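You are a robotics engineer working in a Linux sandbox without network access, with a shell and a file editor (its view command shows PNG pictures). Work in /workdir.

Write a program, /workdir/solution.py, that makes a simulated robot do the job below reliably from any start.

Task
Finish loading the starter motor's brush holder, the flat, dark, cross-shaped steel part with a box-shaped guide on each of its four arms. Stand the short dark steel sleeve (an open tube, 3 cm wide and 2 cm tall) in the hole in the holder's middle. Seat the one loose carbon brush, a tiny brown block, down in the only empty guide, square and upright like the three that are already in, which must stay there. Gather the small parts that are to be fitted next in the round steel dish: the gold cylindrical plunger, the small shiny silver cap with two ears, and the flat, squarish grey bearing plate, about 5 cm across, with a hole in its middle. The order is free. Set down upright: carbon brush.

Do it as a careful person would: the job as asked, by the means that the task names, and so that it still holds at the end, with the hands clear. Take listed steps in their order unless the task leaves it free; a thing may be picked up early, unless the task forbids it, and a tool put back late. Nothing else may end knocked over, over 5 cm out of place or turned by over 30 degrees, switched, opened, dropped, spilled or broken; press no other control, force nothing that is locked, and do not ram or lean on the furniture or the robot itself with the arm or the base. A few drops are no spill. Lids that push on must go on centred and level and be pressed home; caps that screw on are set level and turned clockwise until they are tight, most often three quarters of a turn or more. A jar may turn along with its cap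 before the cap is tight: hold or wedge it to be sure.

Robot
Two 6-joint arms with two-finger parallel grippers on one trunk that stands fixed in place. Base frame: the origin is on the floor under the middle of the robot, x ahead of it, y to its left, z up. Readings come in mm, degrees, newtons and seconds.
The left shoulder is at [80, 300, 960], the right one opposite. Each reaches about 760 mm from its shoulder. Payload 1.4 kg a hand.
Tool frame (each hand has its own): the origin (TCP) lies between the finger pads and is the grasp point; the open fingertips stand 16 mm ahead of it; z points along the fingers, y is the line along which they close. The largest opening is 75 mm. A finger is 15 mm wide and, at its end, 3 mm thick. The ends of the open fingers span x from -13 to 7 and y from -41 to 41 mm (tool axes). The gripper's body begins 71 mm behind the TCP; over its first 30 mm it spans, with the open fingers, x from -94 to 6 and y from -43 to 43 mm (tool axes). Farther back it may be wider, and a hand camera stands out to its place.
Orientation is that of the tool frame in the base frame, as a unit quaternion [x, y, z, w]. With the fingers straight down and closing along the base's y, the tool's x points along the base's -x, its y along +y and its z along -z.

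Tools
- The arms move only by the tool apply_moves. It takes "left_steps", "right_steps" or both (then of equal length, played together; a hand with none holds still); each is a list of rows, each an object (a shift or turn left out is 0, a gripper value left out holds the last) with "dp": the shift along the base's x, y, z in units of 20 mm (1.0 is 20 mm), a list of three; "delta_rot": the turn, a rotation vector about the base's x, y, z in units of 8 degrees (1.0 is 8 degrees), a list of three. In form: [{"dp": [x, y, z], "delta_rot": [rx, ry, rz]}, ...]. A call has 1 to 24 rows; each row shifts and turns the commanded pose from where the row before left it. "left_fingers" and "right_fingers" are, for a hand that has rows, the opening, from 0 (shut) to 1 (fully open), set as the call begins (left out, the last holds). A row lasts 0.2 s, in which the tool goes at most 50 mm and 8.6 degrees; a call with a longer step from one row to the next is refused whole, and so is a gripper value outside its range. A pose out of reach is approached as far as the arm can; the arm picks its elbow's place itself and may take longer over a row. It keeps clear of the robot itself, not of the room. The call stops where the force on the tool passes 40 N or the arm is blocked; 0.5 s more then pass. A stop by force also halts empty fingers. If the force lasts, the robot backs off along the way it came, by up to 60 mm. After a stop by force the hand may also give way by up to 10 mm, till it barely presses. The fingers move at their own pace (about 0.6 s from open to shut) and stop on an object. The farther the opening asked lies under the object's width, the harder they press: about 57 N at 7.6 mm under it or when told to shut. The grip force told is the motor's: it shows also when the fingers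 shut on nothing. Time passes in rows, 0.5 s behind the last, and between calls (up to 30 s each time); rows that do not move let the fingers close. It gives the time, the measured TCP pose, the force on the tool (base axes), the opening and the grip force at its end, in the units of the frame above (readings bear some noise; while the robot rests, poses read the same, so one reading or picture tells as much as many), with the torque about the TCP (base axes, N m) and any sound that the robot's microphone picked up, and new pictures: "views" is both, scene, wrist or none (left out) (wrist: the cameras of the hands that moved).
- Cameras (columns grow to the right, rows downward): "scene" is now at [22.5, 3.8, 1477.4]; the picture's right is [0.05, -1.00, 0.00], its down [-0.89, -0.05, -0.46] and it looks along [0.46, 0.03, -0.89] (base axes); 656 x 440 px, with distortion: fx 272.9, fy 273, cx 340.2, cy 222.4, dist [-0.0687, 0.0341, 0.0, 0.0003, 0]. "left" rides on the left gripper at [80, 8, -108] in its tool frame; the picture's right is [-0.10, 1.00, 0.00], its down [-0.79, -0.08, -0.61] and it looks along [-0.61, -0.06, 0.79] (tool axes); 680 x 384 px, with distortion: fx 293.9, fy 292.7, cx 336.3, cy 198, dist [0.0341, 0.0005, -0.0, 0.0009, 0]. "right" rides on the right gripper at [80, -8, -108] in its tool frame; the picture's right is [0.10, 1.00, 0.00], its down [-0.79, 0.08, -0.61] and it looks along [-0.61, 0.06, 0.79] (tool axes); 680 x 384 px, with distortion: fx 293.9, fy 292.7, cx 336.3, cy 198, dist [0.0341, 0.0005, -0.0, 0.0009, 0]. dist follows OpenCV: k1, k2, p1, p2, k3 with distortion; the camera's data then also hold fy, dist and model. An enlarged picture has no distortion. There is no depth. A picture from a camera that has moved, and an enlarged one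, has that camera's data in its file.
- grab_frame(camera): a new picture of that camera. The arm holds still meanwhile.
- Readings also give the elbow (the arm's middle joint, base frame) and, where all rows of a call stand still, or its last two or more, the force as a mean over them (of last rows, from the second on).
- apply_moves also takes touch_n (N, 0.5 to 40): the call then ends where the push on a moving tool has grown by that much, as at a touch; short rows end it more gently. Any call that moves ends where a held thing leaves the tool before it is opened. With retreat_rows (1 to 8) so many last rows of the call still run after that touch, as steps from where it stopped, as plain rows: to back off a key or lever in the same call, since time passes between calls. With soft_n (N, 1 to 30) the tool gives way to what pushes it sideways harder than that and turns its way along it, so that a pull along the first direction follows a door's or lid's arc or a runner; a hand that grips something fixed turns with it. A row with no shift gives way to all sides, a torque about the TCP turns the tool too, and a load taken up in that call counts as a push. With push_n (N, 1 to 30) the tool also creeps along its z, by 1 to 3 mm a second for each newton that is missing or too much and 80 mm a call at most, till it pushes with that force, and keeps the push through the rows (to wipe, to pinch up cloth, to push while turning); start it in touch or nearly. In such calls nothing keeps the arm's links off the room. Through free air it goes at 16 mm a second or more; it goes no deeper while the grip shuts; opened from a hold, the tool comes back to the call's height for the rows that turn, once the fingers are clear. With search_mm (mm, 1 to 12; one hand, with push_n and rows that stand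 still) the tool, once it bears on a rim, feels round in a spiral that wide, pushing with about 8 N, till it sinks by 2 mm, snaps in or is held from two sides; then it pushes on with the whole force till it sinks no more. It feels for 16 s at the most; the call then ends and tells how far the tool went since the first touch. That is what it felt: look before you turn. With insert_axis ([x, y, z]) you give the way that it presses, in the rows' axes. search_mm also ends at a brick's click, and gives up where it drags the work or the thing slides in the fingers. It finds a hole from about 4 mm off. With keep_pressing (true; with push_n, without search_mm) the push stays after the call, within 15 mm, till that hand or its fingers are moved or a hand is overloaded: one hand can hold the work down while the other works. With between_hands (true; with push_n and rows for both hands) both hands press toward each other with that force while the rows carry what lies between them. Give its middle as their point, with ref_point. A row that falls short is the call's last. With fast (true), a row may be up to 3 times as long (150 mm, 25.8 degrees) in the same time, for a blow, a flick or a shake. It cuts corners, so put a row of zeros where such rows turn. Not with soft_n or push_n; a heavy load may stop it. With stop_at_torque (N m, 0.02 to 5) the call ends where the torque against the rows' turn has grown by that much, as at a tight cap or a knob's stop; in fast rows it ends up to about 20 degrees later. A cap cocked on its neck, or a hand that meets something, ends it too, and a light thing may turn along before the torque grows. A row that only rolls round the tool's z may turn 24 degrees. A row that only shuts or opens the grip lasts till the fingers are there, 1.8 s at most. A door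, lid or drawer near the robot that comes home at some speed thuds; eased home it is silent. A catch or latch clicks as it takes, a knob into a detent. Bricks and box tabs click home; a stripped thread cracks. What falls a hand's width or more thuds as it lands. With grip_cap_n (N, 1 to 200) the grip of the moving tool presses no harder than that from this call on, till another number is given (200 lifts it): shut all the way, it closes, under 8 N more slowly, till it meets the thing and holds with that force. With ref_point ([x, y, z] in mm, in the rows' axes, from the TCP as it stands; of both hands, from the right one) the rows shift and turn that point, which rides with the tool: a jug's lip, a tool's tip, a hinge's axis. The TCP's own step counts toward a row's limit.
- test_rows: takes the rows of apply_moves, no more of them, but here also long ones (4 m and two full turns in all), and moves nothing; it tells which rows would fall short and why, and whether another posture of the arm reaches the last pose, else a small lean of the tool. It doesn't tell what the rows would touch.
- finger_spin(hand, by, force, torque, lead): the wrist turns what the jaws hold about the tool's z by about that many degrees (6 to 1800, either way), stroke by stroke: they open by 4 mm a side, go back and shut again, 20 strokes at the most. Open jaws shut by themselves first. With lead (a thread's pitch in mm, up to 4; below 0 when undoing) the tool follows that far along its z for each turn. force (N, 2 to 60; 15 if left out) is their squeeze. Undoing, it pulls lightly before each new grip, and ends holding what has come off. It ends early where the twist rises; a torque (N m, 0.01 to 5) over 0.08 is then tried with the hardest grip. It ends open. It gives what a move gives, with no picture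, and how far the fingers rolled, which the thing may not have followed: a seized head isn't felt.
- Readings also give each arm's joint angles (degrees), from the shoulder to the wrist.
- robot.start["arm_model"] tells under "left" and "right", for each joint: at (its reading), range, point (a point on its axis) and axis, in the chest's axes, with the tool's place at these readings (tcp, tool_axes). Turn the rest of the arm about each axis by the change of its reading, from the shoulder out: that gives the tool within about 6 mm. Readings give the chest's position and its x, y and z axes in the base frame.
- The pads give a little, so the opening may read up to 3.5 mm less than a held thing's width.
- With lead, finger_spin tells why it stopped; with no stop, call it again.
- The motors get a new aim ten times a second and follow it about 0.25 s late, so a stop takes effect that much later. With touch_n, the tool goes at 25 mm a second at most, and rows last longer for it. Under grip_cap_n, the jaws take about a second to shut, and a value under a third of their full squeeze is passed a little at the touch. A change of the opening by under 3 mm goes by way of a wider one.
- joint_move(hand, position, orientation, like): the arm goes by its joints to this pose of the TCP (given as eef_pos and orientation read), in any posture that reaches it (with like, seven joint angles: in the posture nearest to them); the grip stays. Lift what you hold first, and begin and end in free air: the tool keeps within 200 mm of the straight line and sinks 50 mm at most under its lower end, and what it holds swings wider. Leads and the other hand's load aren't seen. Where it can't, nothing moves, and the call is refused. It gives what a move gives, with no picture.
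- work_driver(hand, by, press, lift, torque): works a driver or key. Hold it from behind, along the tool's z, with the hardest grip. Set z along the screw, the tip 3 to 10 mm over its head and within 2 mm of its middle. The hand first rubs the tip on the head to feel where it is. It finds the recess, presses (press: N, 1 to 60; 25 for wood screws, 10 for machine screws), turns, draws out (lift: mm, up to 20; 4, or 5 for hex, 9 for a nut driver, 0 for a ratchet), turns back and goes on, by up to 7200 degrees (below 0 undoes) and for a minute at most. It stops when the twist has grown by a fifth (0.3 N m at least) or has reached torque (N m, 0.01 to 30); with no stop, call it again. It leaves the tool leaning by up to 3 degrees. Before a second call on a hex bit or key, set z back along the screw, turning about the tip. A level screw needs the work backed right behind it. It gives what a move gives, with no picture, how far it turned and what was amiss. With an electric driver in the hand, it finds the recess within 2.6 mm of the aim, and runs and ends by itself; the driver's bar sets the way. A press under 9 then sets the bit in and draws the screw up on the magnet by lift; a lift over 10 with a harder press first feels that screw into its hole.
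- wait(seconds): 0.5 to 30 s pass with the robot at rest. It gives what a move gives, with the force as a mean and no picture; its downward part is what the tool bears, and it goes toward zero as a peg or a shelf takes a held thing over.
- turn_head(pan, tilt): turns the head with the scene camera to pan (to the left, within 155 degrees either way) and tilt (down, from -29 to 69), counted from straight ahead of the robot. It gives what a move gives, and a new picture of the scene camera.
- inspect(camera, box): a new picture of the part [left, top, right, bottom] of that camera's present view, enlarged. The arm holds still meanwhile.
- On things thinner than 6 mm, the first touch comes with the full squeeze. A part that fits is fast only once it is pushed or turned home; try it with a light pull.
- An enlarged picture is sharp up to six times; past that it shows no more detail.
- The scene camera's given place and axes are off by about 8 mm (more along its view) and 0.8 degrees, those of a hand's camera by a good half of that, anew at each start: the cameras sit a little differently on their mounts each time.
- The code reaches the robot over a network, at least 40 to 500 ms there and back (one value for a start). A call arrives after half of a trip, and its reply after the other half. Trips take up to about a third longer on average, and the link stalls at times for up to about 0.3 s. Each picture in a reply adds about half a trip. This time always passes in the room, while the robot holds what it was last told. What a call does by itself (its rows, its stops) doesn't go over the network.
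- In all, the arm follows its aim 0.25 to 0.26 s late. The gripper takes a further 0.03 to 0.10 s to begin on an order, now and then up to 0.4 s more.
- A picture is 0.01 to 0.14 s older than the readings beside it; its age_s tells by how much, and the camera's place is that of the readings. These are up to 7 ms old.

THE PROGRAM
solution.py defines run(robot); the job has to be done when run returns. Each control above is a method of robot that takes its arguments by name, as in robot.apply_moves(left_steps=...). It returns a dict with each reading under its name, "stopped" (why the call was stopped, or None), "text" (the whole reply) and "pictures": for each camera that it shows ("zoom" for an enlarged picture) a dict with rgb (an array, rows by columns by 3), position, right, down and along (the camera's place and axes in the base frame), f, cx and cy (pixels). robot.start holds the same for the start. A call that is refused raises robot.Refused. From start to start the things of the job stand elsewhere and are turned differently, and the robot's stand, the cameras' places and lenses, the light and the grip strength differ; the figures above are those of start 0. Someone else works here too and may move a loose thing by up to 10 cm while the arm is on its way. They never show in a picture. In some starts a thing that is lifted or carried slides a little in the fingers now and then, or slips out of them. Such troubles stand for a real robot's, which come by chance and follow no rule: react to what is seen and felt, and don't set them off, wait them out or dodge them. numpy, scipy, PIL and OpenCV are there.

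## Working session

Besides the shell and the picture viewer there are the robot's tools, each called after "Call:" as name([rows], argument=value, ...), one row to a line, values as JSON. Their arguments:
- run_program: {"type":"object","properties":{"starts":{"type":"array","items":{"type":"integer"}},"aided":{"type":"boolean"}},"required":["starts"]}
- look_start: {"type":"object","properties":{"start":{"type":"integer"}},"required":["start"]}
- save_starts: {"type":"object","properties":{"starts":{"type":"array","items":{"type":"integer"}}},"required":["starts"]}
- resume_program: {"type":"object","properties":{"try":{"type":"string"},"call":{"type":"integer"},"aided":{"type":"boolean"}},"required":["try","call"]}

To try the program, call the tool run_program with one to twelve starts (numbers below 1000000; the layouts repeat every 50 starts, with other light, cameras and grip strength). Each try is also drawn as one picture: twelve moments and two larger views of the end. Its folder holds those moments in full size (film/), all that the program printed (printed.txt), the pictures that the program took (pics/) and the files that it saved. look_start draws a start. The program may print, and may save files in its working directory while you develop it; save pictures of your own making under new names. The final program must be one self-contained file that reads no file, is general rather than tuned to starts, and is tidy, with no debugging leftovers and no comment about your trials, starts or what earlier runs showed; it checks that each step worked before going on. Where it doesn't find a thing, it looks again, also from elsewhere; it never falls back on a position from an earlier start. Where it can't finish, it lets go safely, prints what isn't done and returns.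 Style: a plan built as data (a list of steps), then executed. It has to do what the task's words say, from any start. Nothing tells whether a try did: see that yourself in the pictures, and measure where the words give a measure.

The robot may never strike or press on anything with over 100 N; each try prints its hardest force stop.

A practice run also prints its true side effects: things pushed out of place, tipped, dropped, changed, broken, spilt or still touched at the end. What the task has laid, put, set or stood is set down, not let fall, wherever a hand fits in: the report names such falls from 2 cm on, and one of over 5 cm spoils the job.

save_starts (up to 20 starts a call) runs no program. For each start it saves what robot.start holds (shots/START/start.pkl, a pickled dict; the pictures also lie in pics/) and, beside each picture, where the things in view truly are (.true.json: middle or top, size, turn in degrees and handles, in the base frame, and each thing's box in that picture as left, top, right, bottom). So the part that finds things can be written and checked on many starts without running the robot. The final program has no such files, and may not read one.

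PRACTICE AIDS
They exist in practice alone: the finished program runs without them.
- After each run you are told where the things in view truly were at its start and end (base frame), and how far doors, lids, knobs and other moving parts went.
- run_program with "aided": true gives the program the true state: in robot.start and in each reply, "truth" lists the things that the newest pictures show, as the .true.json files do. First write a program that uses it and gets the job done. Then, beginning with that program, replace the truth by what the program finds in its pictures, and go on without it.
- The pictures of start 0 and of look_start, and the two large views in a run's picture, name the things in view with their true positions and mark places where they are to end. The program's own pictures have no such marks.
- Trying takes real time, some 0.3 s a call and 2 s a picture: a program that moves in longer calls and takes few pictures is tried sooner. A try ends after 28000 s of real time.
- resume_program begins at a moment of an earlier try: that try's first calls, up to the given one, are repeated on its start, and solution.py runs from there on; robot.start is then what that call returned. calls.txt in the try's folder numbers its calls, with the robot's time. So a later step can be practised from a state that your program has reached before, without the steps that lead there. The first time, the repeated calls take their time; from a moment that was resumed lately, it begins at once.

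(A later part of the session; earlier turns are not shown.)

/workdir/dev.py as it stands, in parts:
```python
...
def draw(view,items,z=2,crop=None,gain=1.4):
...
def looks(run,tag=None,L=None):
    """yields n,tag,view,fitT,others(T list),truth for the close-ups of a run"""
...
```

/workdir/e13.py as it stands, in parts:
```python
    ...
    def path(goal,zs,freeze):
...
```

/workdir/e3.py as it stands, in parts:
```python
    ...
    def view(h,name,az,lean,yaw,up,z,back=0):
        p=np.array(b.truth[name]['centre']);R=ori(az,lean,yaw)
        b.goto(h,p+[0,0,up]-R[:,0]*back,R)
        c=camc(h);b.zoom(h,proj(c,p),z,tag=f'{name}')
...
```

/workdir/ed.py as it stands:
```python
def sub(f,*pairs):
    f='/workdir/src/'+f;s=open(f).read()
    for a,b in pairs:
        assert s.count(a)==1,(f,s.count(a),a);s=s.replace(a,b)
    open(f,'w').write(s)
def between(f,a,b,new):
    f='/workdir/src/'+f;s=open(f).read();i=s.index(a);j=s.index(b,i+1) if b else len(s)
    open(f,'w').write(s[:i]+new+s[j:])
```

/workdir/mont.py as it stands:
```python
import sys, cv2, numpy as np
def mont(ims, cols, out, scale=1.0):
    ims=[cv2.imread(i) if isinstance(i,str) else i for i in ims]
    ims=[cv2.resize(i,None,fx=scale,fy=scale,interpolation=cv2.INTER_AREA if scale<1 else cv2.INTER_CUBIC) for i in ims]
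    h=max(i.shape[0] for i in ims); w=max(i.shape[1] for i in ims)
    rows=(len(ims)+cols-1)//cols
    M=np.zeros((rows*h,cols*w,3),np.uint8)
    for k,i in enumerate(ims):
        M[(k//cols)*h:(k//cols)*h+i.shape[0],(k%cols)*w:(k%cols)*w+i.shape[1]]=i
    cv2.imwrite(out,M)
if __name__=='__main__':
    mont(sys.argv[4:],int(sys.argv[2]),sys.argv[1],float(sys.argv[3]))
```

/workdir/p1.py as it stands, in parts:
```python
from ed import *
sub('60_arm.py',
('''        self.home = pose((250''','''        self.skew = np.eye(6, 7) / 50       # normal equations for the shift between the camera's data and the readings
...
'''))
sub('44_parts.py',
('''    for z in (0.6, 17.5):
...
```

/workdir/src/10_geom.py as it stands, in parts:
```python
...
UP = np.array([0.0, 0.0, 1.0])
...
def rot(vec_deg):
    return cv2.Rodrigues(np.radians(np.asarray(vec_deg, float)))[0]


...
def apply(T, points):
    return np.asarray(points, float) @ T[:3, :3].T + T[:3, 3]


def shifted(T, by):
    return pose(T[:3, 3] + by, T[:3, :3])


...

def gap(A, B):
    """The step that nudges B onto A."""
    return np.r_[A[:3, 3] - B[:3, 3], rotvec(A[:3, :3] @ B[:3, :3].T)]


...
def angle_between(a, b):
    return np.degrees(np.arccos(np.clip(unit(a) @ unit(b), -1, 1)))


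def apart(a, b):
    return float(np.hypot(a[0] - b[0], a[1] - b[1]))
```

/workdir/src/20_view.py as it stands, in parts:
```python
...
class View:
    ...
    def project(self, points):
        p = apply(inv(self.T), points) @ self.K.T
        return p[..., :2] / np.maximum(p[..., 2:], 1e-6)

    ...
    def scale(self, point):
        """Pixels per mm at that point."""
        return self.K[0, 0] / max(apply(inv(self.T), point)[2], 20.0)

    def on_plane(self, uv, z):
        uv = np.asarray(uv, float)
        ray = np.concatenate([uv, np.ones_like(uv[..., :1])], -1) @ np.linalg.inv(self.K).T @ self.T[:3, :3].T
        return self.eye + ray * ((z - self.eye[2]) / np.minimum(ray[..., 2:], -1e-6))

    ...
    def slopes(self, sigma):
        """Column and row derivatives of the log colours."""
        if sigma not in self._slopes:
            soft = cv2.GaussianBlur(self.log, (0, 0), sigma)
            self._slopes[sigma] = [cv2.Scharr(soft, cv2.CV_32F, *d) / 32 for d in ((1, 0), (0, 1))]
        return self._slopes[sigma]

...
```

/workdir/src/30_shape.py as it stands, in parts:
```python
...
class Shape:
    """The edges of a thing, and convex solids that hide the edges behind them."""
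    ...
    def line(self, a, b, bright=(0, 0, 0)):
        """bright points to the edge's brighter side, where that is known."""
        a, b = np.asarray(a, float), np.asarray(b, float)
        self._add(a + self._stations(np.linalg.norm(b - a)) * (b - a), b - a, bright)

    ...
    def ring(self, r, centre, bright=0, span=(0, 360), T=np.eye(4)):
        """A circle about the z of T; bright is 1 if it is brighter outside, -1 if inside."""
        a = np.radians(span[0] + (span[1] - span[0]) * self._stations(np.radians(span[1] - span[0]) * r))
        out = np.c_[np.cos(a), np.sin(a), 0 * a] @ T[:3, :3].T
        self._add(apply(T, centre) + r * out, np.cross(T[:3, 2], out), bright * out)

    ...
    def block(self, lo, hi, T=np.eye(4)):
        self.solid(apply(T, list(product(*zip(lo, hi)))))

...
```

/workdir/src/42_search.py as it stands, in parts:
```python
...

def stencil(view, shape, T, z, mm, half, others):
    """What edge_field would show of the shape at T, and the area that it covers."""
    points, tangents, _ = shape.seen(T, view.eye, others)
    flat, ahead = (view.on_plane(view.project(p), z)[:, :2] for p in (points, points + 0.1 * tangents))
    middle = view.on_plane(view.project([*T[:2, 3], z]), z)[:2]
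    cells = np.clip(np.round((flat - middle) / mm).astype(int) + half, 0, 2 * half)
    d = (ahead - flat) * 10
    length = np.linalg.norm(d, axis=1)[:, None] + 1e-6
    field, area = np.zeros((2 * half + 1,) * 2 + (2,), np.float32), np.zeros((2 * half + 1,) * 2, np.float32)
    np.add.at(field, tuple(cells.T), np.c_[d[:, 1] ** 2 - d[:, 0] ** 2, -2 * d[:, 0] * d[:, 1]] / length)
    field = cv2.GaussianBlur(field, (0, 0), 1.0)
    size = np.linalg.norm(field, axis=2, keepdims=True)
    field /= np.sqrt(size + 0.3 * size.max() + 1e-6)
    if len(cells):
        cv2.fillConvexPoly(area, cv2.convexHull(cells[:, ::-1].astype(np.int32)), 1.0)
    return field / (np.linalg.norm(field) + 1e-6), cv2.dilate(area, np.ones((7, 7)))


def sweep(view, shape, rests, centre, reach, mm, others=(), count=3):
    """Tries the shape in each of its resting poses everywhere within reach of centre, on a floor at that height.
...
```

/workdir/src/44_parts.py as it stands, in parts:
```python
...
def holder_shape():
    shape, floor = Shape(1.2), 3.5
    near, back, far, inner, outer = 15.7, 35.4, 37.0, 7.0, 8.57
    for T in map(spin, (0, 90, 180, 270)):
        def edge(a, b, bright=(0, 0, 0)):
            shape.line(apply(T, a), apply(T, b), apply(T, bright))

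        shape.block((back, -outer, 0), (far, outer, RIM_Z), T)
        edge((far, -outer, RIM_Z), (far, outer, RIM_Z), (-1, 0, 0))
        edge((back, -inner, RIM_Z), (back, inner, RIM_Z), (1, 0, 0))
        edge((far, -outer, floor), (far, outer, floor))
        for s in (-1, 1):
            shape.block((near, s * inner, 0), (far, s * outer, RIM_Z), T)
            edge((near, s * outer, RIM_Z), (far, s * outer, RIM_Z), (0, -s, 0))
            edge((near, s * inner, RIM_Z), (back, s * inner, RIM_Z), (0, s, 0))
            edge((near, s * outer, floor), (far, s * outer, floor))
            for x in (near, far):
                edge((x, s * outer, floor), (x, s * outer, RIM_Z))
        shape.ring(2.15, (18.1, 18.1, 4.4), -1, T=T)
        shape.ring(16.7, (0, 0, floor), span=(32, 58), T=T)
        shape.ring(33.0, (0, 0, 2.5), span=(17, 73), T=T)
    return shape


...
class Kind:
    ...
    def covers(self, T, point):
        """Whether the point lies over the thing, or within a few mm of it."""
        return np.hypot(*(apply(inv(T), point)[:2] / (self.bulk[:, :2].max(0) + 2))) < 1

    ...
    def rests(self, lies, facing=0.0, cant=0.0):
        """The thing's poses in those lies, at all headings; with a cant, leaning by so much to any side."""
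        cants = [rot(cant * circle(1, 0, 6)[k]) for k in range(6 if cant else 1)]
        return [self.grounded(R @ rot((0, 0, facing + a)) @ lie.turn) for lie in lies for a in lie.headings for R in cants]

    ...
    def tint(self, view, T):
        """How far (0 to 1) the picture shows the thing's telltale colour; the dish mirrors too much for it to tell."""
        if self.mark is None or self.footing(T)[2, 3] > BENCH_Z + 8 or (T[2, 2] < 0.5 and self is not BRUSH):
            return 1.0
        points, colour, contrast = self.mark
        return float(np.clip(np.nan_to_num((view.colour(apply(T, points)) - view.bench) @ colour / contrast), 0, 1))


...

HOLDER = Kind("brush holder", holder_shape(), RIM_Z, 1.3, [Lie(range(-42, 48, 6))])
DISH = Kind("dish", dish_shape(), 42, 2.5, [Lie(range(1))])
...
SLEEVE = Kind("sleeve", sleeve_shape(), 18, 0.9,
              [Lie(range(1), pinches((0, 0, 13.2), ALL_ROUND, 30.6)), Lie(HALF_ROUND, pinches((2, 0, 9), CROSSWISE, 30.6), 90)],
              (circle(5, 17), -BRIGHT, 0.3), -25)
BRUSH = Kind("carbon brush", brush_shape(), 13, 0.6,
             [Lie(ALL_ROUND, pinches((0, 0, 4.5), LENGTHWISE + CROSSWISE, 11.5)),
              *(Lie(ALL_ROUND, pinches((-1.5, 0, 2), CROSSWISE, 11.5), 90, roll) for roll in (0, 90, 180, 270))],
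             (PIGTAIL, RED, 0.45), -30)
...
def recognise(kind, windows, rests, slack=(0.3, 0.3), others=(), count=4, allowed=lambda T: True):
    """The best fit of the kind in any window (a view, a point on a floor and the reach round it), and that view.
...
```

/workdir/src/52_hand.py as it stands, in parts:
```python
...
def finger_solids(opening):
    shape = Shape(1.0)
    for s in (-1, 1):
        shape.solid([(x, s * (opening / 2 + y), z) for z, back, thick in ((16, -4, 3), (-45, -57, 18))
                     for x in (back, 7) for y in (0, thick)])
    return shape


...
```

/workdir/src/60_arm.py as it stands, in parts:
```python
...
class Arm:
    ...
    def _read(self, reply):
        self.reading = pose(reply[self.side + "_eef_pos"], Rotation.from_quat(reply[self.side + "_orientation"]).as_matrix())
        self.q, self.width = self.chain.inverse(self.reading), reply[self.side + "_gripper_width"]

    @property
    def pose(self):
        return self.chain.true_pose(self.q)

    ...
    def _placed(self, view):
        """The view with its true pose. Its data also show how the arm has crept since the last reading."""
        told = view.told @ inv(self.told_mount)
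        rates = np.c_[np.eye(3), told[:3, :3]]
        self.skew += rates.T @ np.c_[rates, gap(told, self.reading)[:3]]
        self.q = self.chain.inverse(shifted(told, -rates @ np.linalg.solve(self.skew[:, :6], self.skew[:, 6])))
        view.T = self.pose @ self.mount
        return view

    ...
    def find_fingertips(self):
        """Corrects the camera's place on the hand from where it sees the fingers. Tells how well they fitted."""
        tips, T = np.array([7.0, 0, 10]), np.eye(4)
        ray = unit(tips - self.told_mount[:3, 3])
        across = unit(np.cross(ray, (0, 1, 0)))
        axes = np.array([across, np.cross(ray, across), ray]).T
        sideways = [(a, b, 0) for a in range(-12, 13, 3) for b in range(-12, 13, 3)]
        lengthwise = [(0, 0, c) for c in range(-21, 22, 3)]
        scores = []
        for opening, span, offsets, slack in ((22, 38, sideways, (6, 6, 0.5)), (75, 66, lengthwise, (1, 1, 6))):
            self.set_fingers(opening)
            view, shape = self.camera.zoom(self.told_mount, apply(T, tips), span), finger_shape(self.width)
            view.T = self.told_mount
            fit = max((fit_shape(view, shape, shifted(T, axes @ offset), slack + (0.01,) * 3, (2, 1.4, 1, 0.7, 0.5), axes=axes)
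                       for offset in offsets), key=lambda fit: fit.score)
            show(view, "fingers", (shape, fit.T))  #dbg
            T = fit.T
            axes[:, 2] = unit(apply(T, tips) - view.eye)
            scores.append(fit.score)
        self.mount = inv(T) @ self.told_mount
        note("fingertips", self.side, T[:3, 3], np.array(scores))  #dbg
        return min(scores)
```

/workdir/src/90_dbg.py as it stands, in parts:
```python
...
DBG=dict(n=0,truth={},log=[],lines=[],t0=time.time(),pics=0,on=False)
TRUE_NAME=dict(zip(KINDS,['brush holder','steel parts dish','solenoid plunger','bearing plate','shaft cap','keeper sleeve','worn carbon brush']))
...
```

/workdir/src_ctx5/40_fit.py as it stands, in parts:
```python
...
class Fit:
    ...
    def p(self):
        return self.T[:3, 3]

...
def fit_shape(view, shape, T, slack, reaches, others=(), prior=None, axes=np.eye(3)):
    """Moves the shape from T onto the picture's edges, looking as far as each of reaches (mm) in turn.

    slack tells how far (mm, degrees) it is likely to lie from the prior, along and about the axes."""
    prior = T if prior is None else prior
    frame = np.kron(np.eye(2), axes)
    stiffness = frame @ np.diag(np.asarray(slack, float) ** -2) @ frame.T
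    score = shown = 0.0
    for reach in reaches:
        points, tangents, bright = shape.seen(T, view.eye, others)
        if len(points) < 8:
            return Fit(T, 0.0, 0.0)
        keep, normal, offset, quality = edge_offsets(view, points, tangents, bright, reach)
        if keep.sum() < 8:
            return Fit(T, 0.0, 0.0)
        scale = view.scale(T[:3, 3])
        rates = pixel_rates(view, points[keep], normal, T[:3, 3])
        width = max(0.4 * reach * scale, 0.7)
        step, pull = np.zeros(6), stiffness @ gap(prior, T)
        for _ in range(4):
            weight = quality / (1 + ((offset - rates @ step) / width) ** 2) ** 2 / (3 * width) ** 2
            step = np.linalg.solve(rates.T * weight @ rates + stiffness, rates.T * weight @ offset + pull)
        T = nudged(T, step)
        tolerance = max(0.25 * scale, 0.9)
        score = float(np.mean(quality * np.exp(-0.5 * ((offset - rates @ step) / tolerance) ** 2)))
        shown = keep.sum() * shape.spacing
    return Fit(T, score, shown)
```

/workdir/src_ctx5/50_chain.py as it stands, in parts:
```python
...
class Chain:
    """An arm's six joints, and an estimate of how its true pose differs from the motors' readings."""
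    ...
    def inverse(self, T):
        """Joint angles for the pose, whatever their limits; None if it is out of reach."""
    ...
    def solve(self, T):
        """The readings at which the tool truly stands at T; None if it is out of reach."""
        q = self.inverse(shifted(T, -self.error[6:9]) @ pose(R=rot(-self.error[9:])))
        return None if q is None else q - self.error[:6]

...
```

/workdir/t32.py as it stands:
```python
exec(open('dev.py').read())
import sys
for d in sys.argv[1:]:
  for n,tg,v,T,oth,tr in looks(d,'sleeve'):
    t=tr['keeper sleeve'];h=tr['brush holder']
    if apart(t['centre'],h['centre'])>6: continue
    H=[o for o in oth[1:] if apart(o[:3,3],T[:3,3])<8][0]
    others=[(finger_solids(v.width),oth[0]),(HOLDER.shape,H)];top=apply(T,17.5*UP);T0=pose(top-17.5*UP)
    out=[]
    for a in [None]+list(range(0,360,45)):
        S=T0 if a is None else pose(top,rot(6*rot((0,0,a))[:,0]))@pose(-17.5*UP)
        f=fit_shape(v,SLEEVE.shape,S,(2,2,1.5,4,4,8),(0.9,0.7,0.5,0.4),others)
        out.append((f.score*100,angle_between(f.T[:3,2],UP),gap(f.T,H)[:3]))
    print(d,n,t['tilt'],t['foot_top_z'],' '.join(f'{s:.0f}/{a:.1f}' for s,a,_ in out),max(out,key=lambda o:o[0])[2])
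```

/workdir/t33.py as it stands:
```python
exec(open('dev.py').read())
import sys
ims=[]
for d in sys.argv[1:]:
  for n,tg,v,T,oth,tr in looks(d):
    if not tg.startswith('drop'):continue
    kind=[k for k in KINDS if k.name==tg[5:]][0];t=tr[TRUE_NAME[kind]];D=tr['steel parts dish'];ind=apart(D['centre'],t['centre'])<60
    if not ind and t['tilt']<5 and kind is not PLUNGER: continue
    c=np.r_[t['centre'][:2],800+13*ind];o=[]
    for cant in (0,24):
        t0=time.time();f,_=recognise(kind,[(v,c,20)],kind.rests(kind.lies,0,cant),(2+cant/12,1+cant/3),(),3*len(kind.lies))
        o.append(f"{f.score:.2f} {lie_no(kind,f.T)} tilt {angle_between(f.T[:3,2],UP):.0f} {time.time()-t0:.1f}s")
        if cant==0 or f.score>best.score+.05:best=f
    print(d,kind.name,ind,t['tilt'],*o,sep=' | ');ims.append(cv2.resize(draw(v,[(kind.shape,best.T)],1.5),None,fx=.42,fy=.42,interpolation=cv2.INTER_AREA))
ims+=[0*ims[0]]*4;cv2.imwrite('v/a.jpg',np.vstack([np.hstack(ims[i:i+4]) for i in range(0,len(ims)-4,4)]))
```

```bash
cd /workdir
python t32.py 017_start27 017_start16 020_start63 020_start64 020_start66 020_start61 020_start50 | cut -c1-170
```

```text
017_start27 227 6 [799.0, 822.0] 68/0.8 82/5.7 69/5.7 67/6.5 68/7.3 68/6.3 62/6.4 60/5.6 80/5.4 [ 0.84  1.58  2.38]
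020_start63 190 0 [800.0, 818.0] 79/0.4 64/4.9 68/5.7 65/6.4 67/7.4 67/6.2 67/4.7 64/4.4 67/4.4 [ 0.30 -0.02  1.35]
020_start64 444 0 [800.0, 818.0] 81/0.4 65/2.5 68/2.5 63/3.0 79/0.6 51/4.7 56/3.5 50/4.0 49/5.3 [-0.56  0.27  1.08]
020_start66 235 0 [800.0, 818.0] 77/0.3 69/5.9 68/5.8 69/6.0 69/4.8 66/5.0 70/5.0 70/5.9 70/5.9 [-0.15 -0.31  1.81]
020_start66 239 0 [800.0, 818.0] 77/0.3 68/5.7 68/5.7 68/6.3 69/5.1 65/5.5 70/4.9 69/5.9 69/6.1 [-0.09 -0.32  1.56]
020_start66 242 0 [800.0, 818.0] 75/0.3 63/6.6 62/7.1 64/6.4 65/4.5 64/4.8 66/5.1 65/5.9 66/6.0 [-0.18 -0.22  1.37]
020_start66 432 6 [800.0, 821.0] 69/2.4 68/3.8 73/5.6 79/5.5 66/5.5 66/6.6 67/5.5 67/4.7 66/4.9 [-1.62  0.19  2.63]
020_start61 213 29 [797.0, 834.0] 31/0.5 27/6.1 29/5.8 32/5.8 31/6.0 27/5.9 33/6.2 32/6.5 25/6.0 [ 1.89 -3.42 -0.93]
020_start61 214 29 [797.0, 834.0] 31/0.5 27/5.5 30/5.4 31/4.8 32/6.0 30/6.2 31/6.4 30/5.7 31/7.0 [-0.70 -4.23  5.63]
020_start61 219 29 [797.0, 834.0] 42/0.8 51/8.6 46/7.1 41/5.2 41/6.5 42/5.9 44/5.0 46/4.8 44/5.8 [-0.72  0.33  5.62]
020_start61 222 29 [797.0, 834.0] 39/1.2 47/6.9 45/7.0 43/6.5 38/6.2 40/3.9 42/4.9 41/4.4 47/7.5 [ 1.06 -0.36  5.92]
020_start61 402 0 [800.0, 818.0] 77/0.1 58/5.5 60/4.9 58/6.0 60/5.7 59/4.8 61/4.9 60/4.6 60/4.1 [ 0.29  0.27  1.05]
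020_start50 257 0 [800.0, 818.0] 73/2.0 60/5.9 60/6.3 58/6.9 60/6.4 58/5.3 60/5.2 60/5.8 59/6.9 [-0.08  0.24  2.49]
```

```bash
cd /workdir && cat > t42.py <<'E'
import sys,re,glob,numpy as np,collections
for d in sorted(sum([glob.glob(f'runs/{a}*') for a in sys.argv[1:]],[])):
    Z=collections.defaultdict(list)
    for l in open(d+'/notes.txt'):
        m=re.search(r'(sight|load) (.*?) (0\.\d+) .*true-est \[(.*)\]',l)
        if m and float(m[3])>.4: Z[m[1][0]+'.'+m[2].split()[-1][:5]].append(float(m[4].split()[2]))
    print(d[5:],' '.join(f'{k} {np.median(v):.1f}' for k,v in sorted(Z.items()) if k[0]=='s' or k in('l.brush','l.sleev')))
E
python t42.py 020 017; grep -h " head " runs/020*/notes.txt | cut -c1-80
```

```text
017_start11 l.brush 0.4 l.sleev 0.6 s.brush 0.3 s.cap -1.0 s.dish -0.5 s.holde 0.9 s.plate 0.5 s.plung -0.5 s.sleev 0.2
017_start13 l.brush -1.3 l.sleev 0.8 s.brush 0.1 s.cap -1.4 s.dish -0.3 s.holde 1.0 s.plate -0.8 s.plung -0.3 s.sleev 0.4
017_start14 l.brush 2.3 l.sleev 0.3 s.brush -0.0 s.cap -0.1 s.dish -0.6 s.holde 1.1 s.plate 0.4 s.plung -0.7 s.sleev -0.2
017_start16 s.brush -0.0 s.cap -0.3 s.dish -1.5 s.plate -0.1 s.plung -0.4
017_start17 l.brush -1.9 l.sleev -0.4 s.brush 0.1 s.cap -0.8 s.dish -0.4 s.holde 0.5 s.plate 6.3 s.plung 0.3 s.sleev -0.4
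017_start27 l.brush -0.6 l.sleev 2.1 s.brush -0.4 s.cap -0.8 s.dish -0.0 s.holde 1.0 s.plate 0.3 s.plung -0.5 s.sleev -0.4
020_start50 l.brush 0.8 l.sleev -1.1 s.brush -0.1 s.cap -0.3 s.dish -0.6 s.holde 1.4 s.plate 0.1 s.plung -0.6 s.sleev 0.6
020_start61 l.brush 0.0 l.sleev -3.7 s.brush 0.3 s.cap -0.7 s.dish -0.2 s.holde 1.2 s.plate 0.0 s.plung -0.2 s.sleev -0.7
020_start63 l.brush 0.0 l.sleev -1.3 s.brush 0.0 s.cap -0.4 s.dish -0.1 s.holde 0.6 s.plate 0.5 s.plung -0.3 s.sleev 0.4
020_start64 l.brush 0.3 l.sleev -0.1 s.brush -0.1 s.cap -0.6 s.dish -1.0 s.holde 0.6 s.plate -0.0 s.plung -0.6 s.sleev -0.4
020_start66 l.brush -0.3 l.sleev -1.2 s.brush 0.0 s.cap 0.2 s.dish -1.0 s.holde 1.4 s.plate 0.4 s.plung 0.3 s.sleev -0.4
020_start77 l.brush 0.1 l.sleev -0.7 s.brush 0.2 s.cap -0.8 s.dish 0.2 s.holde 0.5 s.plate 0.4 s.plung 0.2 s.sleev -0.1
 13 head 0.7339809944596235 [-0.00  0.00 -9.74 -0.49  0.50  0.00]
 13 head 0.7155516887517 [ 0.00 -0.00  0.63 -0.06 -0.54  0.00]
 12 head 0.7356708459472486 [-0.00 -0.00  8.35 -0.52 -0.19 -0.00]
 12 head 0.735340796530188 [ 0.00 -0.00  1.75 -0.28  0.26  0.00]
 12 head 0.7384590150532712 [ 0.00  0.00 12.93  0.42 -0.49  0.00]
 12 head 0.7187511224261681 [-0.00 -0.00 -2.42  0.14  0.01  0.00]
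```

```bash
cd /workdir && cat > t43.py <<'E'
exec(open('dev.py').read())
import inspect
V=[]
for d in ('020_start50','020_start61','020_start63','020_start64','020_start66','020_start77','017_start11','017_start13','017_start14','017_start27'):
    W=[(v,T,oth,tr) for n,tg,v,T,oth,tr in looks(d,'brush holder')]
    for v,T,oth,tr in W[::max(len(W)//4,1)][:4]:
        t=tr['brush holder'];others=[(finger_solids(v.width),oth[0])]
        for o in oth[1:]:
            for k in (SLEEVE,BRUSH):
                x=tr.get(TRUE_NAME[k])
                if x and apart(np.array(x['centre'])-np.r_[np.array(t['centre'][:2])-T[:2,3],0],o[:3,3])<7: others.append((k.shape,o))
        v.slopes(.8);v.log=v.rgb=None;V.append((v,T,others))
print(len(V),np.round([angle_between(v.eye-T[:3,3],UP) for v,T,o in V]))
P=dict(floor=3.5,near=15.7,back=35.4,far=37.0,inner=7.0,outer=8.57,rim=13.,rr=2.15,rp=18.1,rz=4.4,r1=16.7,r2=33.,z2=2.5)
def mk(floor,near,back,far,inner,outer,rim,rr,rp,rz,r1,r2,z2):
    shape=Shape(1.2)
    for T in map(spin,(0,90,180,270)):
        def edge(a,b,bright=(0,0,0)): shape.line(apply(T,a),apply(T,b),apply(T,bright))
        shape.block((back,-outer,0),(far,outer,rim),T);edge((far,-outer,rim),(far,outer,rim),(-1,0,0));edge((back,-inner,rim),(back,inner,rim),(1,0,0));edge((far,-outer,floor),(far,outer,floor))
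        for s in(-1,1):
            shape.block((near,s*inner,0),(far,s*outer,rim),T);edge((near,s*outer,rim),(far,s*outer,rim),(0,-s,0));edge((near,s*inner,rim),(back,s*inner,rim),(0,s,0));edge((near,s*outer,floor),(far,s*outer,floor))
            for x in(near,far):edge((x,s*outer,floor),(x,s*outer,rim))
        shape.ring(rr,(rp,rp,rz),-1,T=T);shape.ring(r1,(0,0,floor),span=(32,58),T=T);shape.ring(r2,(0,0,z2),span=(17,73),T=T)
    return shape
def ev(P,zs=3):
    S=mk(**P);F=[fit_shape(v,S,T,(5,5,zs,.3,.3,8),(1,.7,.6),o) for v,T,o in V]
    return np.mean([f.score for f in F]),np.array([f.p[2]-800 for f in F])
s,z=ev(P);print(s,z.mean(),z.std());a=np.array([angle_between(v.eye-T[:3,3],UP) for v,T,o in V]);print('oblique',z[a>30].mean(),(a>30).sum(),'steep',z[a<=30].mean())
def obj(P):
    s,z=ev(P);return s
for it in range(2):
  for k in P:
    h=.25 if k not in('floor','rim','rz','z2') else .5
    lo,hi=obj({**P,k:P[k]-h}),obj({**P,k:P[k]+h});c=lo-2*s+hi
    P[k]+=float(np.clip(.5*(lo-hi)/c if c<0 else np.sign(hi-lo),-1,1)*h);s=obj(P)
  print({k:round(v,2) for k,v in P.items()},s,ev(P)[1].mean(),flush=True)
E
timeout 560 python t43.py
```

```text
Traceback (most recent call last):
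  File "/workdir/t43.py", line 5, in <module>
    W=[(v,T,oth,tr) for n,tg,v,T,oth,tr in looks(d,'brush holder')]
                                           ~~~~~^^^^^^^^^^^^^^^^^^
  File "<string>", line 24, in looks
FileNotFoundError: [Errno 2] No such file or directory: '/workdir/runs/017_start11/log.pkl'
```

```bash
cd /workdir && ls runs/017*/log.pkl; sed -i "s/'017_start11','017_start13','017_start14','017_start27'/'017_start27',/; s/len(W)\/\/4,1)\]\[:4\]/len(W)\/\/6,1)][:6]/" t43.py; timeout 560 python t43.py
```

```text
runs/017_start16/log.pkl
runs/017_start27/log.pkl
42 [  4.00   5.00   5.00   4.00   5.00   4.00   9.00   4.00   5.00   5.00   5.00   5.00  11.00  11.00   8.00   6.00   5.00   6.00  35.00  12.00   6.00  32.00  35.00  35.00  48.00   2.00   3.00   3.00
   3.00   2.00  10.00   4.00   3.00   4.00   4.00   3.00   8.00   8.00   8.00   6.00   3.00   3.00]
0.7169739442056235 -1.0115073398027605 0.5077663927049538
oblique -0.5335890855153593 5 steep -1.0760908876794364
{'floor': 3.57, 'near': 15.95, 'back': 35.65, 'far': 37.09, 'inner': 7.1, 'outer': 8.58, 'rim': 13.5, 'rr': 1.9, 'rp': 18.26, 'rz': 4.6, 'r1': 16.95, 'r2': 32.92, 'z2': 2.47} 0.7891042000303233 -1.78297858088371
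{'floor': 3.79, 'near': 15.97, 'back': 35.71, 'far': 37.09, 'inner': 7.1, 'outer': 8.57, 'rim': 13.46, 'rr': 1.84, 'rp': 18.23, 'rz': 4.8, 'r1': 16.89, 'r2': 32.91, 'z2': 2.49} 0.7926460771742143 -1.7916985995034203
```

```bash
cd /workdir && cat t31.py; cat > t44.py <<'E'
import sys,re,glob,numpy as np
for d in sorted(sum([glob.glob(f'runs/{a}*') for a in sys.argv[1:]],[])):
    A=[];B=[]
    for l in open(d+'/notes.txt'):
        m=re.search(r'^ *(\d+) spot (.*?) (0\.\d+) \[(.*?)\].*true-est \[(.*)\]',l)
        if m and int(m[1])<20 and float(m[3])>.3:
            p=np.array(m[4].split(),float)[:2];e=np.array(m[5].split(),float)[:2]
            if np.hypot(*e)<30:A.append(p@(1,1j));B.append((p+e)@(1,1j))
    A=np.array(A);B=np.array(B);A-=A.mean();B-=B.mean();k=(A.conj()@B)/(A.conj()@A);print(d,len(A),f'true/est scale {100*(abs(k)-1):.2f}% res {np.abs(B-k*A).std():.1f}')
E
python t44.py 018 020
```

```text
exec(open('dev.py').read())
import sys
class Replay:
    Refused=KeyError
    def __init__(s,L):
        s.start=L[0][2];k=[i for i,l in enumerate(L) if l[0]=='turn_head'][0];s.L=L[k:]
        for l in L[:k+10]:
            for t in l[2].get('truth') or []: DBG['truth'][t['name']]=t
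    def turn_head(s,**k): return s.L.pop(0)[2]
    inspect=turn_head
for d in sys.argv[1:]:
    DBG['truth']={};DBG['lines']=[];DBG['on']=True
    shop=Workshop(Replay(load(d)));shop.park=lambda:0;t=time.time();shop.survey()
    print(d,round(time.time()-t),' '.join(f"{l[9:].split('[')[0].split()[-2][:5]} {l.split('[')[0].split()[-1]}" for l in DBG['lines'] if ' spot' in l),'err',max(round(np.hypot(*(np.array(DBG['truth'][TRUE_NAME[k]]['centre'][:2])-T[:2,3]))) for k,T in shop.places.items()),list(shop.missing),shop.strays)
runs/018_start50 7 true/est scale -0.24% res 0.3
runs/018_start52 7 true/est scale -0.32% res 0.4
runs/018_start55 7 true/est scale -0.12% res 0.3
runs/018_start59 7 true/est scale -0.14% res 0.3
runs/018_start61 7 true/est scale -0.05% res 0.2
runs/018_start63 7 true/est scale -0.05% res 0.3
runs/018_start64 7 true/est scale -0.17% res 0.4
runs/018_start67 7 true/est scale 0.11% res 0.3
runs/020_start50 7 true/est scale -0.19% res 0.3
runs/020_start61 7 true/est scale -0.09% res 0.2
runs/020_start63 7 true/est scale -0.01% res 0.3
runs/020_start64 7 true/est scale -0.20% res 0.1
runs/020_start66 7 true/est scale -0.10% res 0.2
runs/020_start77 7 true/est scale -0.03% res 0.2
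```

```bash
cd /workdir && cat > p2.py <<'E'
from ed import *
sub('44_parts.py',
('''    shape, floor = Shape(1.2), 3.5
    near, back, far, inner, outer = 15.7, 35.4, 37.0, 7.0, 8.57''','''    shape, floor = Shape(1.2), 3.3
    near, back, far, inner, outer = 15.84, 35.42, 36.8, 7.04, 8.5'''),
('shape.ring(2.15, (18.1, 18.1, 4.4), -1, T=T)','shape.ring(1.85, (18.1, 18.1, 4.3), -1, T=T)'),
('shape.ring(16.7, (0, 0, floor)','shape.ring(16.75, (0, 0, floor)'),
('shape.ring(33.0, (0, 0, 2.5)','shape.ring(32.7, (0, 0, 2.0)'))
E
python p2.py; cat >> t31.py <<'E'
    A=np.array([T[:2,3]@(1,1j) for k,T in shop.places.items()]);B=np.array([np.array(DBG['truth'][TRUE_NAME[k]]['centre'][:2])@(1,1j) for k in shop.places]);A-=A.mean();B-=B.mean();print(f'   scale {100*(abs((A.conj()@B)/(A.conj()@A))-1):.2f}',[l[4:16] for l in DBG['lines'] if ' head' in l])
E
python t31.py 018_start50 018_start52 018_start55 018_start59 018_start61 018_start63 018_start64 018_start67
```

```text
018_start50 10 holde 0.68 dish 0.68 plung 0.5 plate 0.66 cap 0.49 sleev 0.73 brush 0.54 err 8 [] [array([ 570.00,  181.00,  800.00])]
   scale -0.11 ['head 0.73706']
018_start52 9 holde 0.69 dish 0.62 plung 0.48 plate 0.59 cap 0.52 sleev 0.76 brush 0.55 err 5 [] []
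   scale -0.15 ['head 0.72690']
018_start55 8 holde 0.7 dish 0.72 plung 0.42 plate 0.67 cap 0.48 sleev 0.74 brush 0.61 err 9 [] []
   scale 0.02 ['head 0.75090']
018_start59 11 holde 0.67 dish 0.59 plung 0.09 plung 0.47 plate 0.62 cap 0.49 sleev 0.71 brush 0.66 err 3 [] []
   scale 0.06 ['head 0.72751']
018_start61 9 holde 0.61 dish 0.57 plung 0.5 plate 0.6 cap 0.5 sleev 0.71 brush 0.4 err 2 [] [array([ 580.00,  235.00,  800.00])]
   scale 0.05 ['head 0.71784']
018_start63 9 holde 0.7 dish 0.54 plung 0.46 plate 0.64 cap 0.51 sleev 0.74 brush 0.5 err 15 [] [array([ 479.50,  393.00,  800.00])]
   scale 0.18 ['head 0.73384']
018_start64 9 holde 0.67 dish 0.6 plung 0.5 plate 0.65 cap 0.59 sleev 0.69 brush 0.52 err 6 [] [array([ 559.50,  136.00,  800.00])]
   scale -0.05 ['head 0.74898']
018_start67 9 holde 0.66 dish 0.64 plung 0.41 plate 0.56 cap 0.33 sleev 0.66 brush 0.4 err 9 [] [array([ 517.00,  377.50,  800.00])]
   scale 0.39 ['head 0.67201']
```

```bash
cd /workdir && cat t30.py; python t30.py 014 015 016 017 020
```

```text
import glob,re,sys,collections,numpy as np
D=collections.defaultdict(list)
for f in sum((glob.glob(f'runs/{p}*/notes.txt') for p in sys.argv[1:]),[]):
    for l in open(f):
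        m=re.match(r' *\d+ +(sight|load|spot) ([a-z ]+?) ([\d.]+) .*?(LIE\d)? ?\| true-est \[(.*)\]',l)
        if m:
            t=[float(x) for x in m[5].split()]
            if np.hypot(*t[:2])<22: D[m[1],m[2],m[4] or ''].append(float(m[3]))
for k in sorted(D): v=np.sort(D[k]);print(k,len(v),v[:5],np.median(v))
('load', 'bearing plate', '') 48 [0.38 0.44 0.44 0.45 0.45] 0.53
('load', 'cap', '') 52 [0.31 0.38 0.38 0.4  0.4 ] 0.58
('load', 'carbon brush', '') 160 [0.42 0.44 0.45 0.45 0.45] 0.785
('load', 'plunger', '') 44 [0.23 0.37 0.41 0.41 0.42] 0.505
('load', 'sleeve', '') 322 [0.18 0.18 0.19 0.21 0.21] 0.5
('sight', 'bearing plate', '') 76 [0.22 0.22 0.22 0.22 0.22] 0.605
('sight', 'bearing plate', 'LIE1') 2 [0.22 0.24] 0.22999999999999998
('sight', 'brush holder', '') 397 [0.63 0.64 0.65 0.65 0.65] 0.71
('sight', 'cap', '') 74 [0.16 0.17 0.19 0.19 0.2 ] 0.535
('sight', 'carbon brush', '') 75 [0.13 0.27 0.43 0.53 0.57] 0.73
('sight', 'dish', '') 65 [0.2  0.28 0.3  0.34 0.36] 0.58
('sight', 'plunger', '') 56 [0.32 0.34 0.35 0.35 0.36] 0.44
('sight', 'sleeve', '') 114 [0.3  0.45 0.47 0.5  0.5 ] 0.64
('spot', 'bearing plate', '') 47 [0.24 0.26 0.28 0.28 0.28] 0.64
('spot', 'brush holder', '') 125 [0.59 0.63 0.64 0.64 0.64] 0.68
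('spot', 'cap', '') 34 [0.34 0.34 0.34 0.34 0.34] 0.49
('spot', 'carbon brush', '') 51 [0.16 0.16 0.16 0.16 0.38] 0.49
('spot', 'dish', '') 130 [0.56 0.56 0.56 0.56 0.56] 0.6
('spot', 'plunger', '') 34 [0.41 0.44 0.44 0.44 0.45] 0.46
('spot', 'sleeve', '') 77 [0.61 0.63 0.63 0.63 0.63] 0.72
```

```bash
cd /workdir && cat > t45.py <<'E'
exec(open('dev.py').read())
ims=[]
for d in sorted(os.path.basename(p) for p in glob.glob('runs/019*')):
  for n,tg,v,T,oth,tr in looks(d,'drop carbon brush'):
    t=tr[TRUE_NAME[BRUSH]]
    if t['tilt']<5: continue
    print(d,n,t);c=np.r_[t['centre'][:2],800]
    for k,l in enumerate(BRUSH.lies):
        f,_=recognise(BRUSH,[(v,c,20)],BRUSH.rests([l]),(2,1),(),4);print(k,round(f.score,2),round(BRUSH.tint(v,f.T),2),f.p,round(f.shown))
        im=draw(v,[(BRUSH.shape,f.T)],4,crop=(300,300))
        ims.append(im)
cv2.imwrite('v/a.jpg',np.vstack([np.hstack(ims[i:i+5]) for i in range(0,len(ims),5)]))
E
python t45.py
```

```text
019_start50 121 {'name': 'worn carbon brush', 'centre': [436.0, -156.0, 806.0], 'size': [11.0, 12.0, 14.0], 'yaw': -51.0, 'tilt': 90, 'foot_top_z': [800.0, 811.0]}
0 0.34 0.31 [ 439.40 -161.97  800.07] 65
1 0.11 0.25 [ 446.35 -155.87  805.43] 55
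2 0.11 0.25 [ 446.26 -155.80  805.49] 55
3 0.11 0.27 [ 446.35 -155.87  805.43] 55
4 0.11 0.26 [ 446.26 -155.80  805.49] 55
```

View /workdir/v/a.jpg

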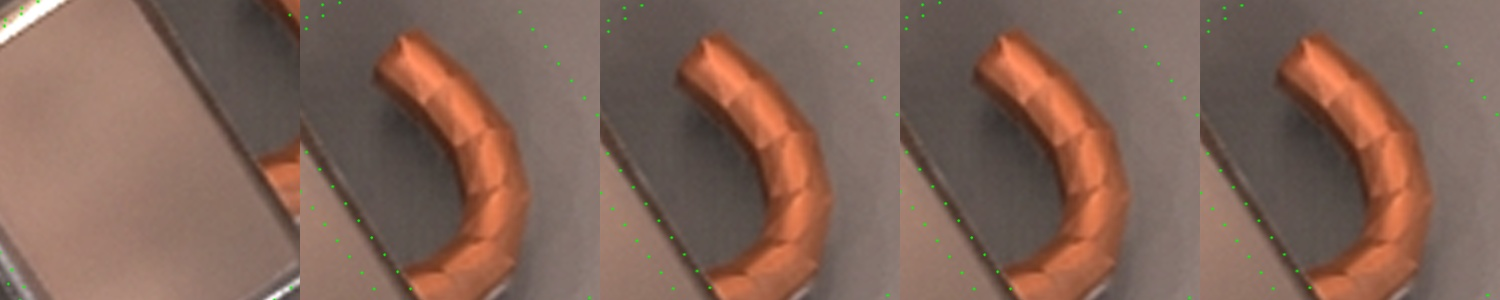

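```bash
cd /workdir && cat > t45.py <<'E'
exec(open('dev.py').read())
ims=[]
for n,tg,v,T,oth,tr in looks('019_start50','drop carbon brush'):
    t=tr[TRUE_NAME[BRUSH]];c=np.r_[t['centre'][:2],800];print(v.eye,v.scale(c))
    for k,l in list(enumerate(BRUSH.lies))[:3]:
        H=sweep(v,BRUSH.shape,BRUSH.rests([l]),c,20,.6,(),6)
        F=[fit_shape(v,BRUSH.shape,T,(5,5,2,1,1,8),.6*np.array([1.6,1.2,1,.7,.5])) for m,T in H]
        print(k,[(round(float(m),2),round(f.score,2),round(BRUSH.tint(v,f.T),2)) for (m,T),f in zip(H,F)]);f=max(F,key=lambda f:f.score)
        ims.append(draw(v,[(BRUSH.shape,f.T)],1.6,crop=(500,500)))
cv2.imwrite('v/a.jpg',np.hstack(ims))
E
python t45.py
```

```text
[ 421.80 -164.46 1014.04] 8.350158561607572
0 [(0.69, 0.56, 0.25), (0.69, 0.56, 0.06), (0.68, 0.58, 0.13), (0.68, 0.58, 0.31), (0.46, 0.45, 0.21), (0.46, 0.45, 0.1)]
1 [(0.8, 0.2, 0.25), (0.79, 0.16, 0.26), (0.55, 0.12, 0.27), (0.54, 0.15, 0.07), (0.42, 0.01, 0.0), (0.42, 0.0, 0.0)]
2 [(0.82, 0.21, 0.25), (0.8, 0.16, 0.26), (0.55, 0.15, 0.12), (0.55, 0.19, 0.27), (0.42, 0.01, 0.0), (0.42, 0.01, 0.0)]
```

View /workdir/v/a.jpg

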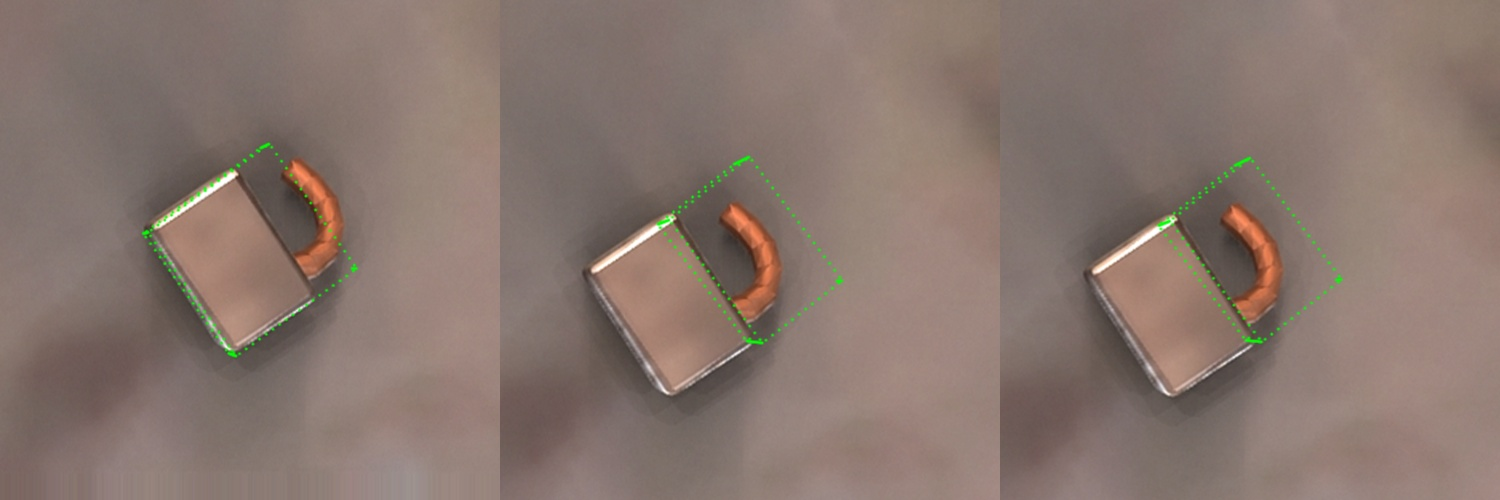

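```bash
cd /workdir && cat > p3.py <<'E'
from ed import *
sub('42_search.py',
('''def stencil(view, shape, T, z, mm, half, others):
    """What edge_field would show of the shape at T, and the area that it covers."""''','''def stencil(view, shape, T, centre, z, mm, half, others):
    """What edge_field would show round the centre of the shape at T, and the area that it covers."""'''),
('''    middle = view.on_plane(view.project([*T[:2, 3], z]), z)[:2]
    cells = np.clip(np.round((flat - middle) / mm)''','''    cells = np.clip(np.round((flat - centre[:2]) / mm)'''),
('stencil(view, shape, T, z, mm, half, others)\n        around','stencil(view, shape, T, centre, z, mm, half, others)\n        around'))
sub('10_geom.py',
('''def gap(A, B):''','''def turned(T, pivot, by):
    """T turned about the pivot, by a rotation vector in outer axes."""
    return pose(pivot, rot(by)) @ pose(-pivot) @ T


def gap(A, B):'''))
between('40_fit.py','    return Fit(T, score, shown)',None,'''    return Fit(T, score, shown)


def best_fit(view, shape, starts, *how, **more):
    return max((fit_shape(view, shape, T, *how, **more) for T in starts), key=lambda fit: fit.score)
''')
sub('60_arm.py',
('''            fit = max((fit_shape(view, shape, shifted(T, axes @ offset), slack + (0.01,) * 3, (2, 1.4, 1, 0.7, 0.5), axes=axes)
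                       for offset in offsets), key=lambda fit: fit.score)
''','''            fit = best_fit(view, shape, [shifted(T, axes @ offset) for offset in offsets], slack + (0.01,) * 3,
                           (2, 1.4, 1, 0.7, 0.5), axes=axes)
'''),
('''        self.q, self.width = self.chain.inverse(self.reading), reply[self.side + "_gripper_width"]
''','''        self.q, self.width = np.array(reply[self.side + "_joint angles"])[Chain.JOINTS], reply[self.side + "_gripper_width"]
        self._refine(self.reading)

    def _refine(self, T):
        q = self.chain.inverse(T)
        self.q = self.q if q is None else q
'''),
('self.q = self.chain.inverse(shifted(told, -rates @ np.linalg.solve(self.skew[:, :6], self.skew[:, 6])))','self._refine(shifted(told, -rates @ np.linalg.solve(self.skew[:, :6], self.skew[:, 6])))'))
E
python p3.py; python t45.py; python t33.py 019_start5{0,1,2,3,4,7}
```

```text
[ 421.80 -164.46 1014.04] 8.350158561607572
0 [(0.69, 0.56, 0.25), (0.69, 0.56, 0.06), (0.68, 0.58, 0.13), (0.68, 0.58, 0.31), (0.46, 0.45, 0.21), (0.46, 0.45, 0.1)]
1 [(0.82, 0.74, 0.01), (0.81, 0.75, 0.61), (0.56, 0.49, 0.0), (0.54, 0.49, 0.05), (0.42, 0.21, 0.28), (0.41, 0.14, 0.04)]
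2 [(0.82, 0.74, 0.0), (0.81, 0.74, 0.8), (0.55, 0.48, 0.0), (0.54, 0.49, 0.1), (0.43, 0.21, 0.21), (0.42, 0.14, 0.01)]
019_start50 | bearing plate | True | 28 | 0.36 LIE1 tilt 175 0.4s | 0.58  tilt 27 1.5s
019_start50 | cap | True | 180 | 0.64 LIE1 tilt 180 0.4s | 0.56 LIE1 tilt 159 1.4s
019_start50 | plunger | True | 30 | 0.45  tilt 0 0.3s | 0.52  tilt 26 1.1s
019_start50 | carbon brush | False | 90 | 0.74 LIE4 tilt 90 0.4s | 0.46 LIE2 tilt 68 1.6s
019_start51 | bearing plate | True | 0 | 0.27  tilt 0 0.4s | 0.28 LIE1 tilt 152 2.6s
019_start51 | cap | False | 180 | 0.83 LIE1 tilt 180 0.4s | 0.80 LIE1 tilt 171 1.4s
019_start51 | plunger | False | 0 | 0.49  tilt 0 0.3s | 0.53  tilt 23 1.1s
019_start52 | plunger | False | 0 | 0.42  tilt 0 0.3s | 0.47  tilt 22 1.1s
019_start53 | cap | True | 0 | 0.47  tilt 0 0.6s | 0.28  tilt 27 2.8s
019_start53 | plunger | True | 153 | 0.52  tilt 0 0.3s | 0.58  tilt 24 2.1s
019_start54 | bearing plate | True | 0 | 0.57  tilt 0 0.4s | 0.30  tilt 23 1.5s
019_start54 | plunger | False | 0 | 0.45  tilt 0 0.3s | 0.49  tilt 21 1.1s
019_start57 | cap | True | 0 | 0.66  tilt 1 0.4s | 0.45 LIE1 tilt 158 1.4s
019_start57 | plunger | False | 1 | 0.58  tilt 0 0.3s | 0.56  tilt 23 1.1s
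```

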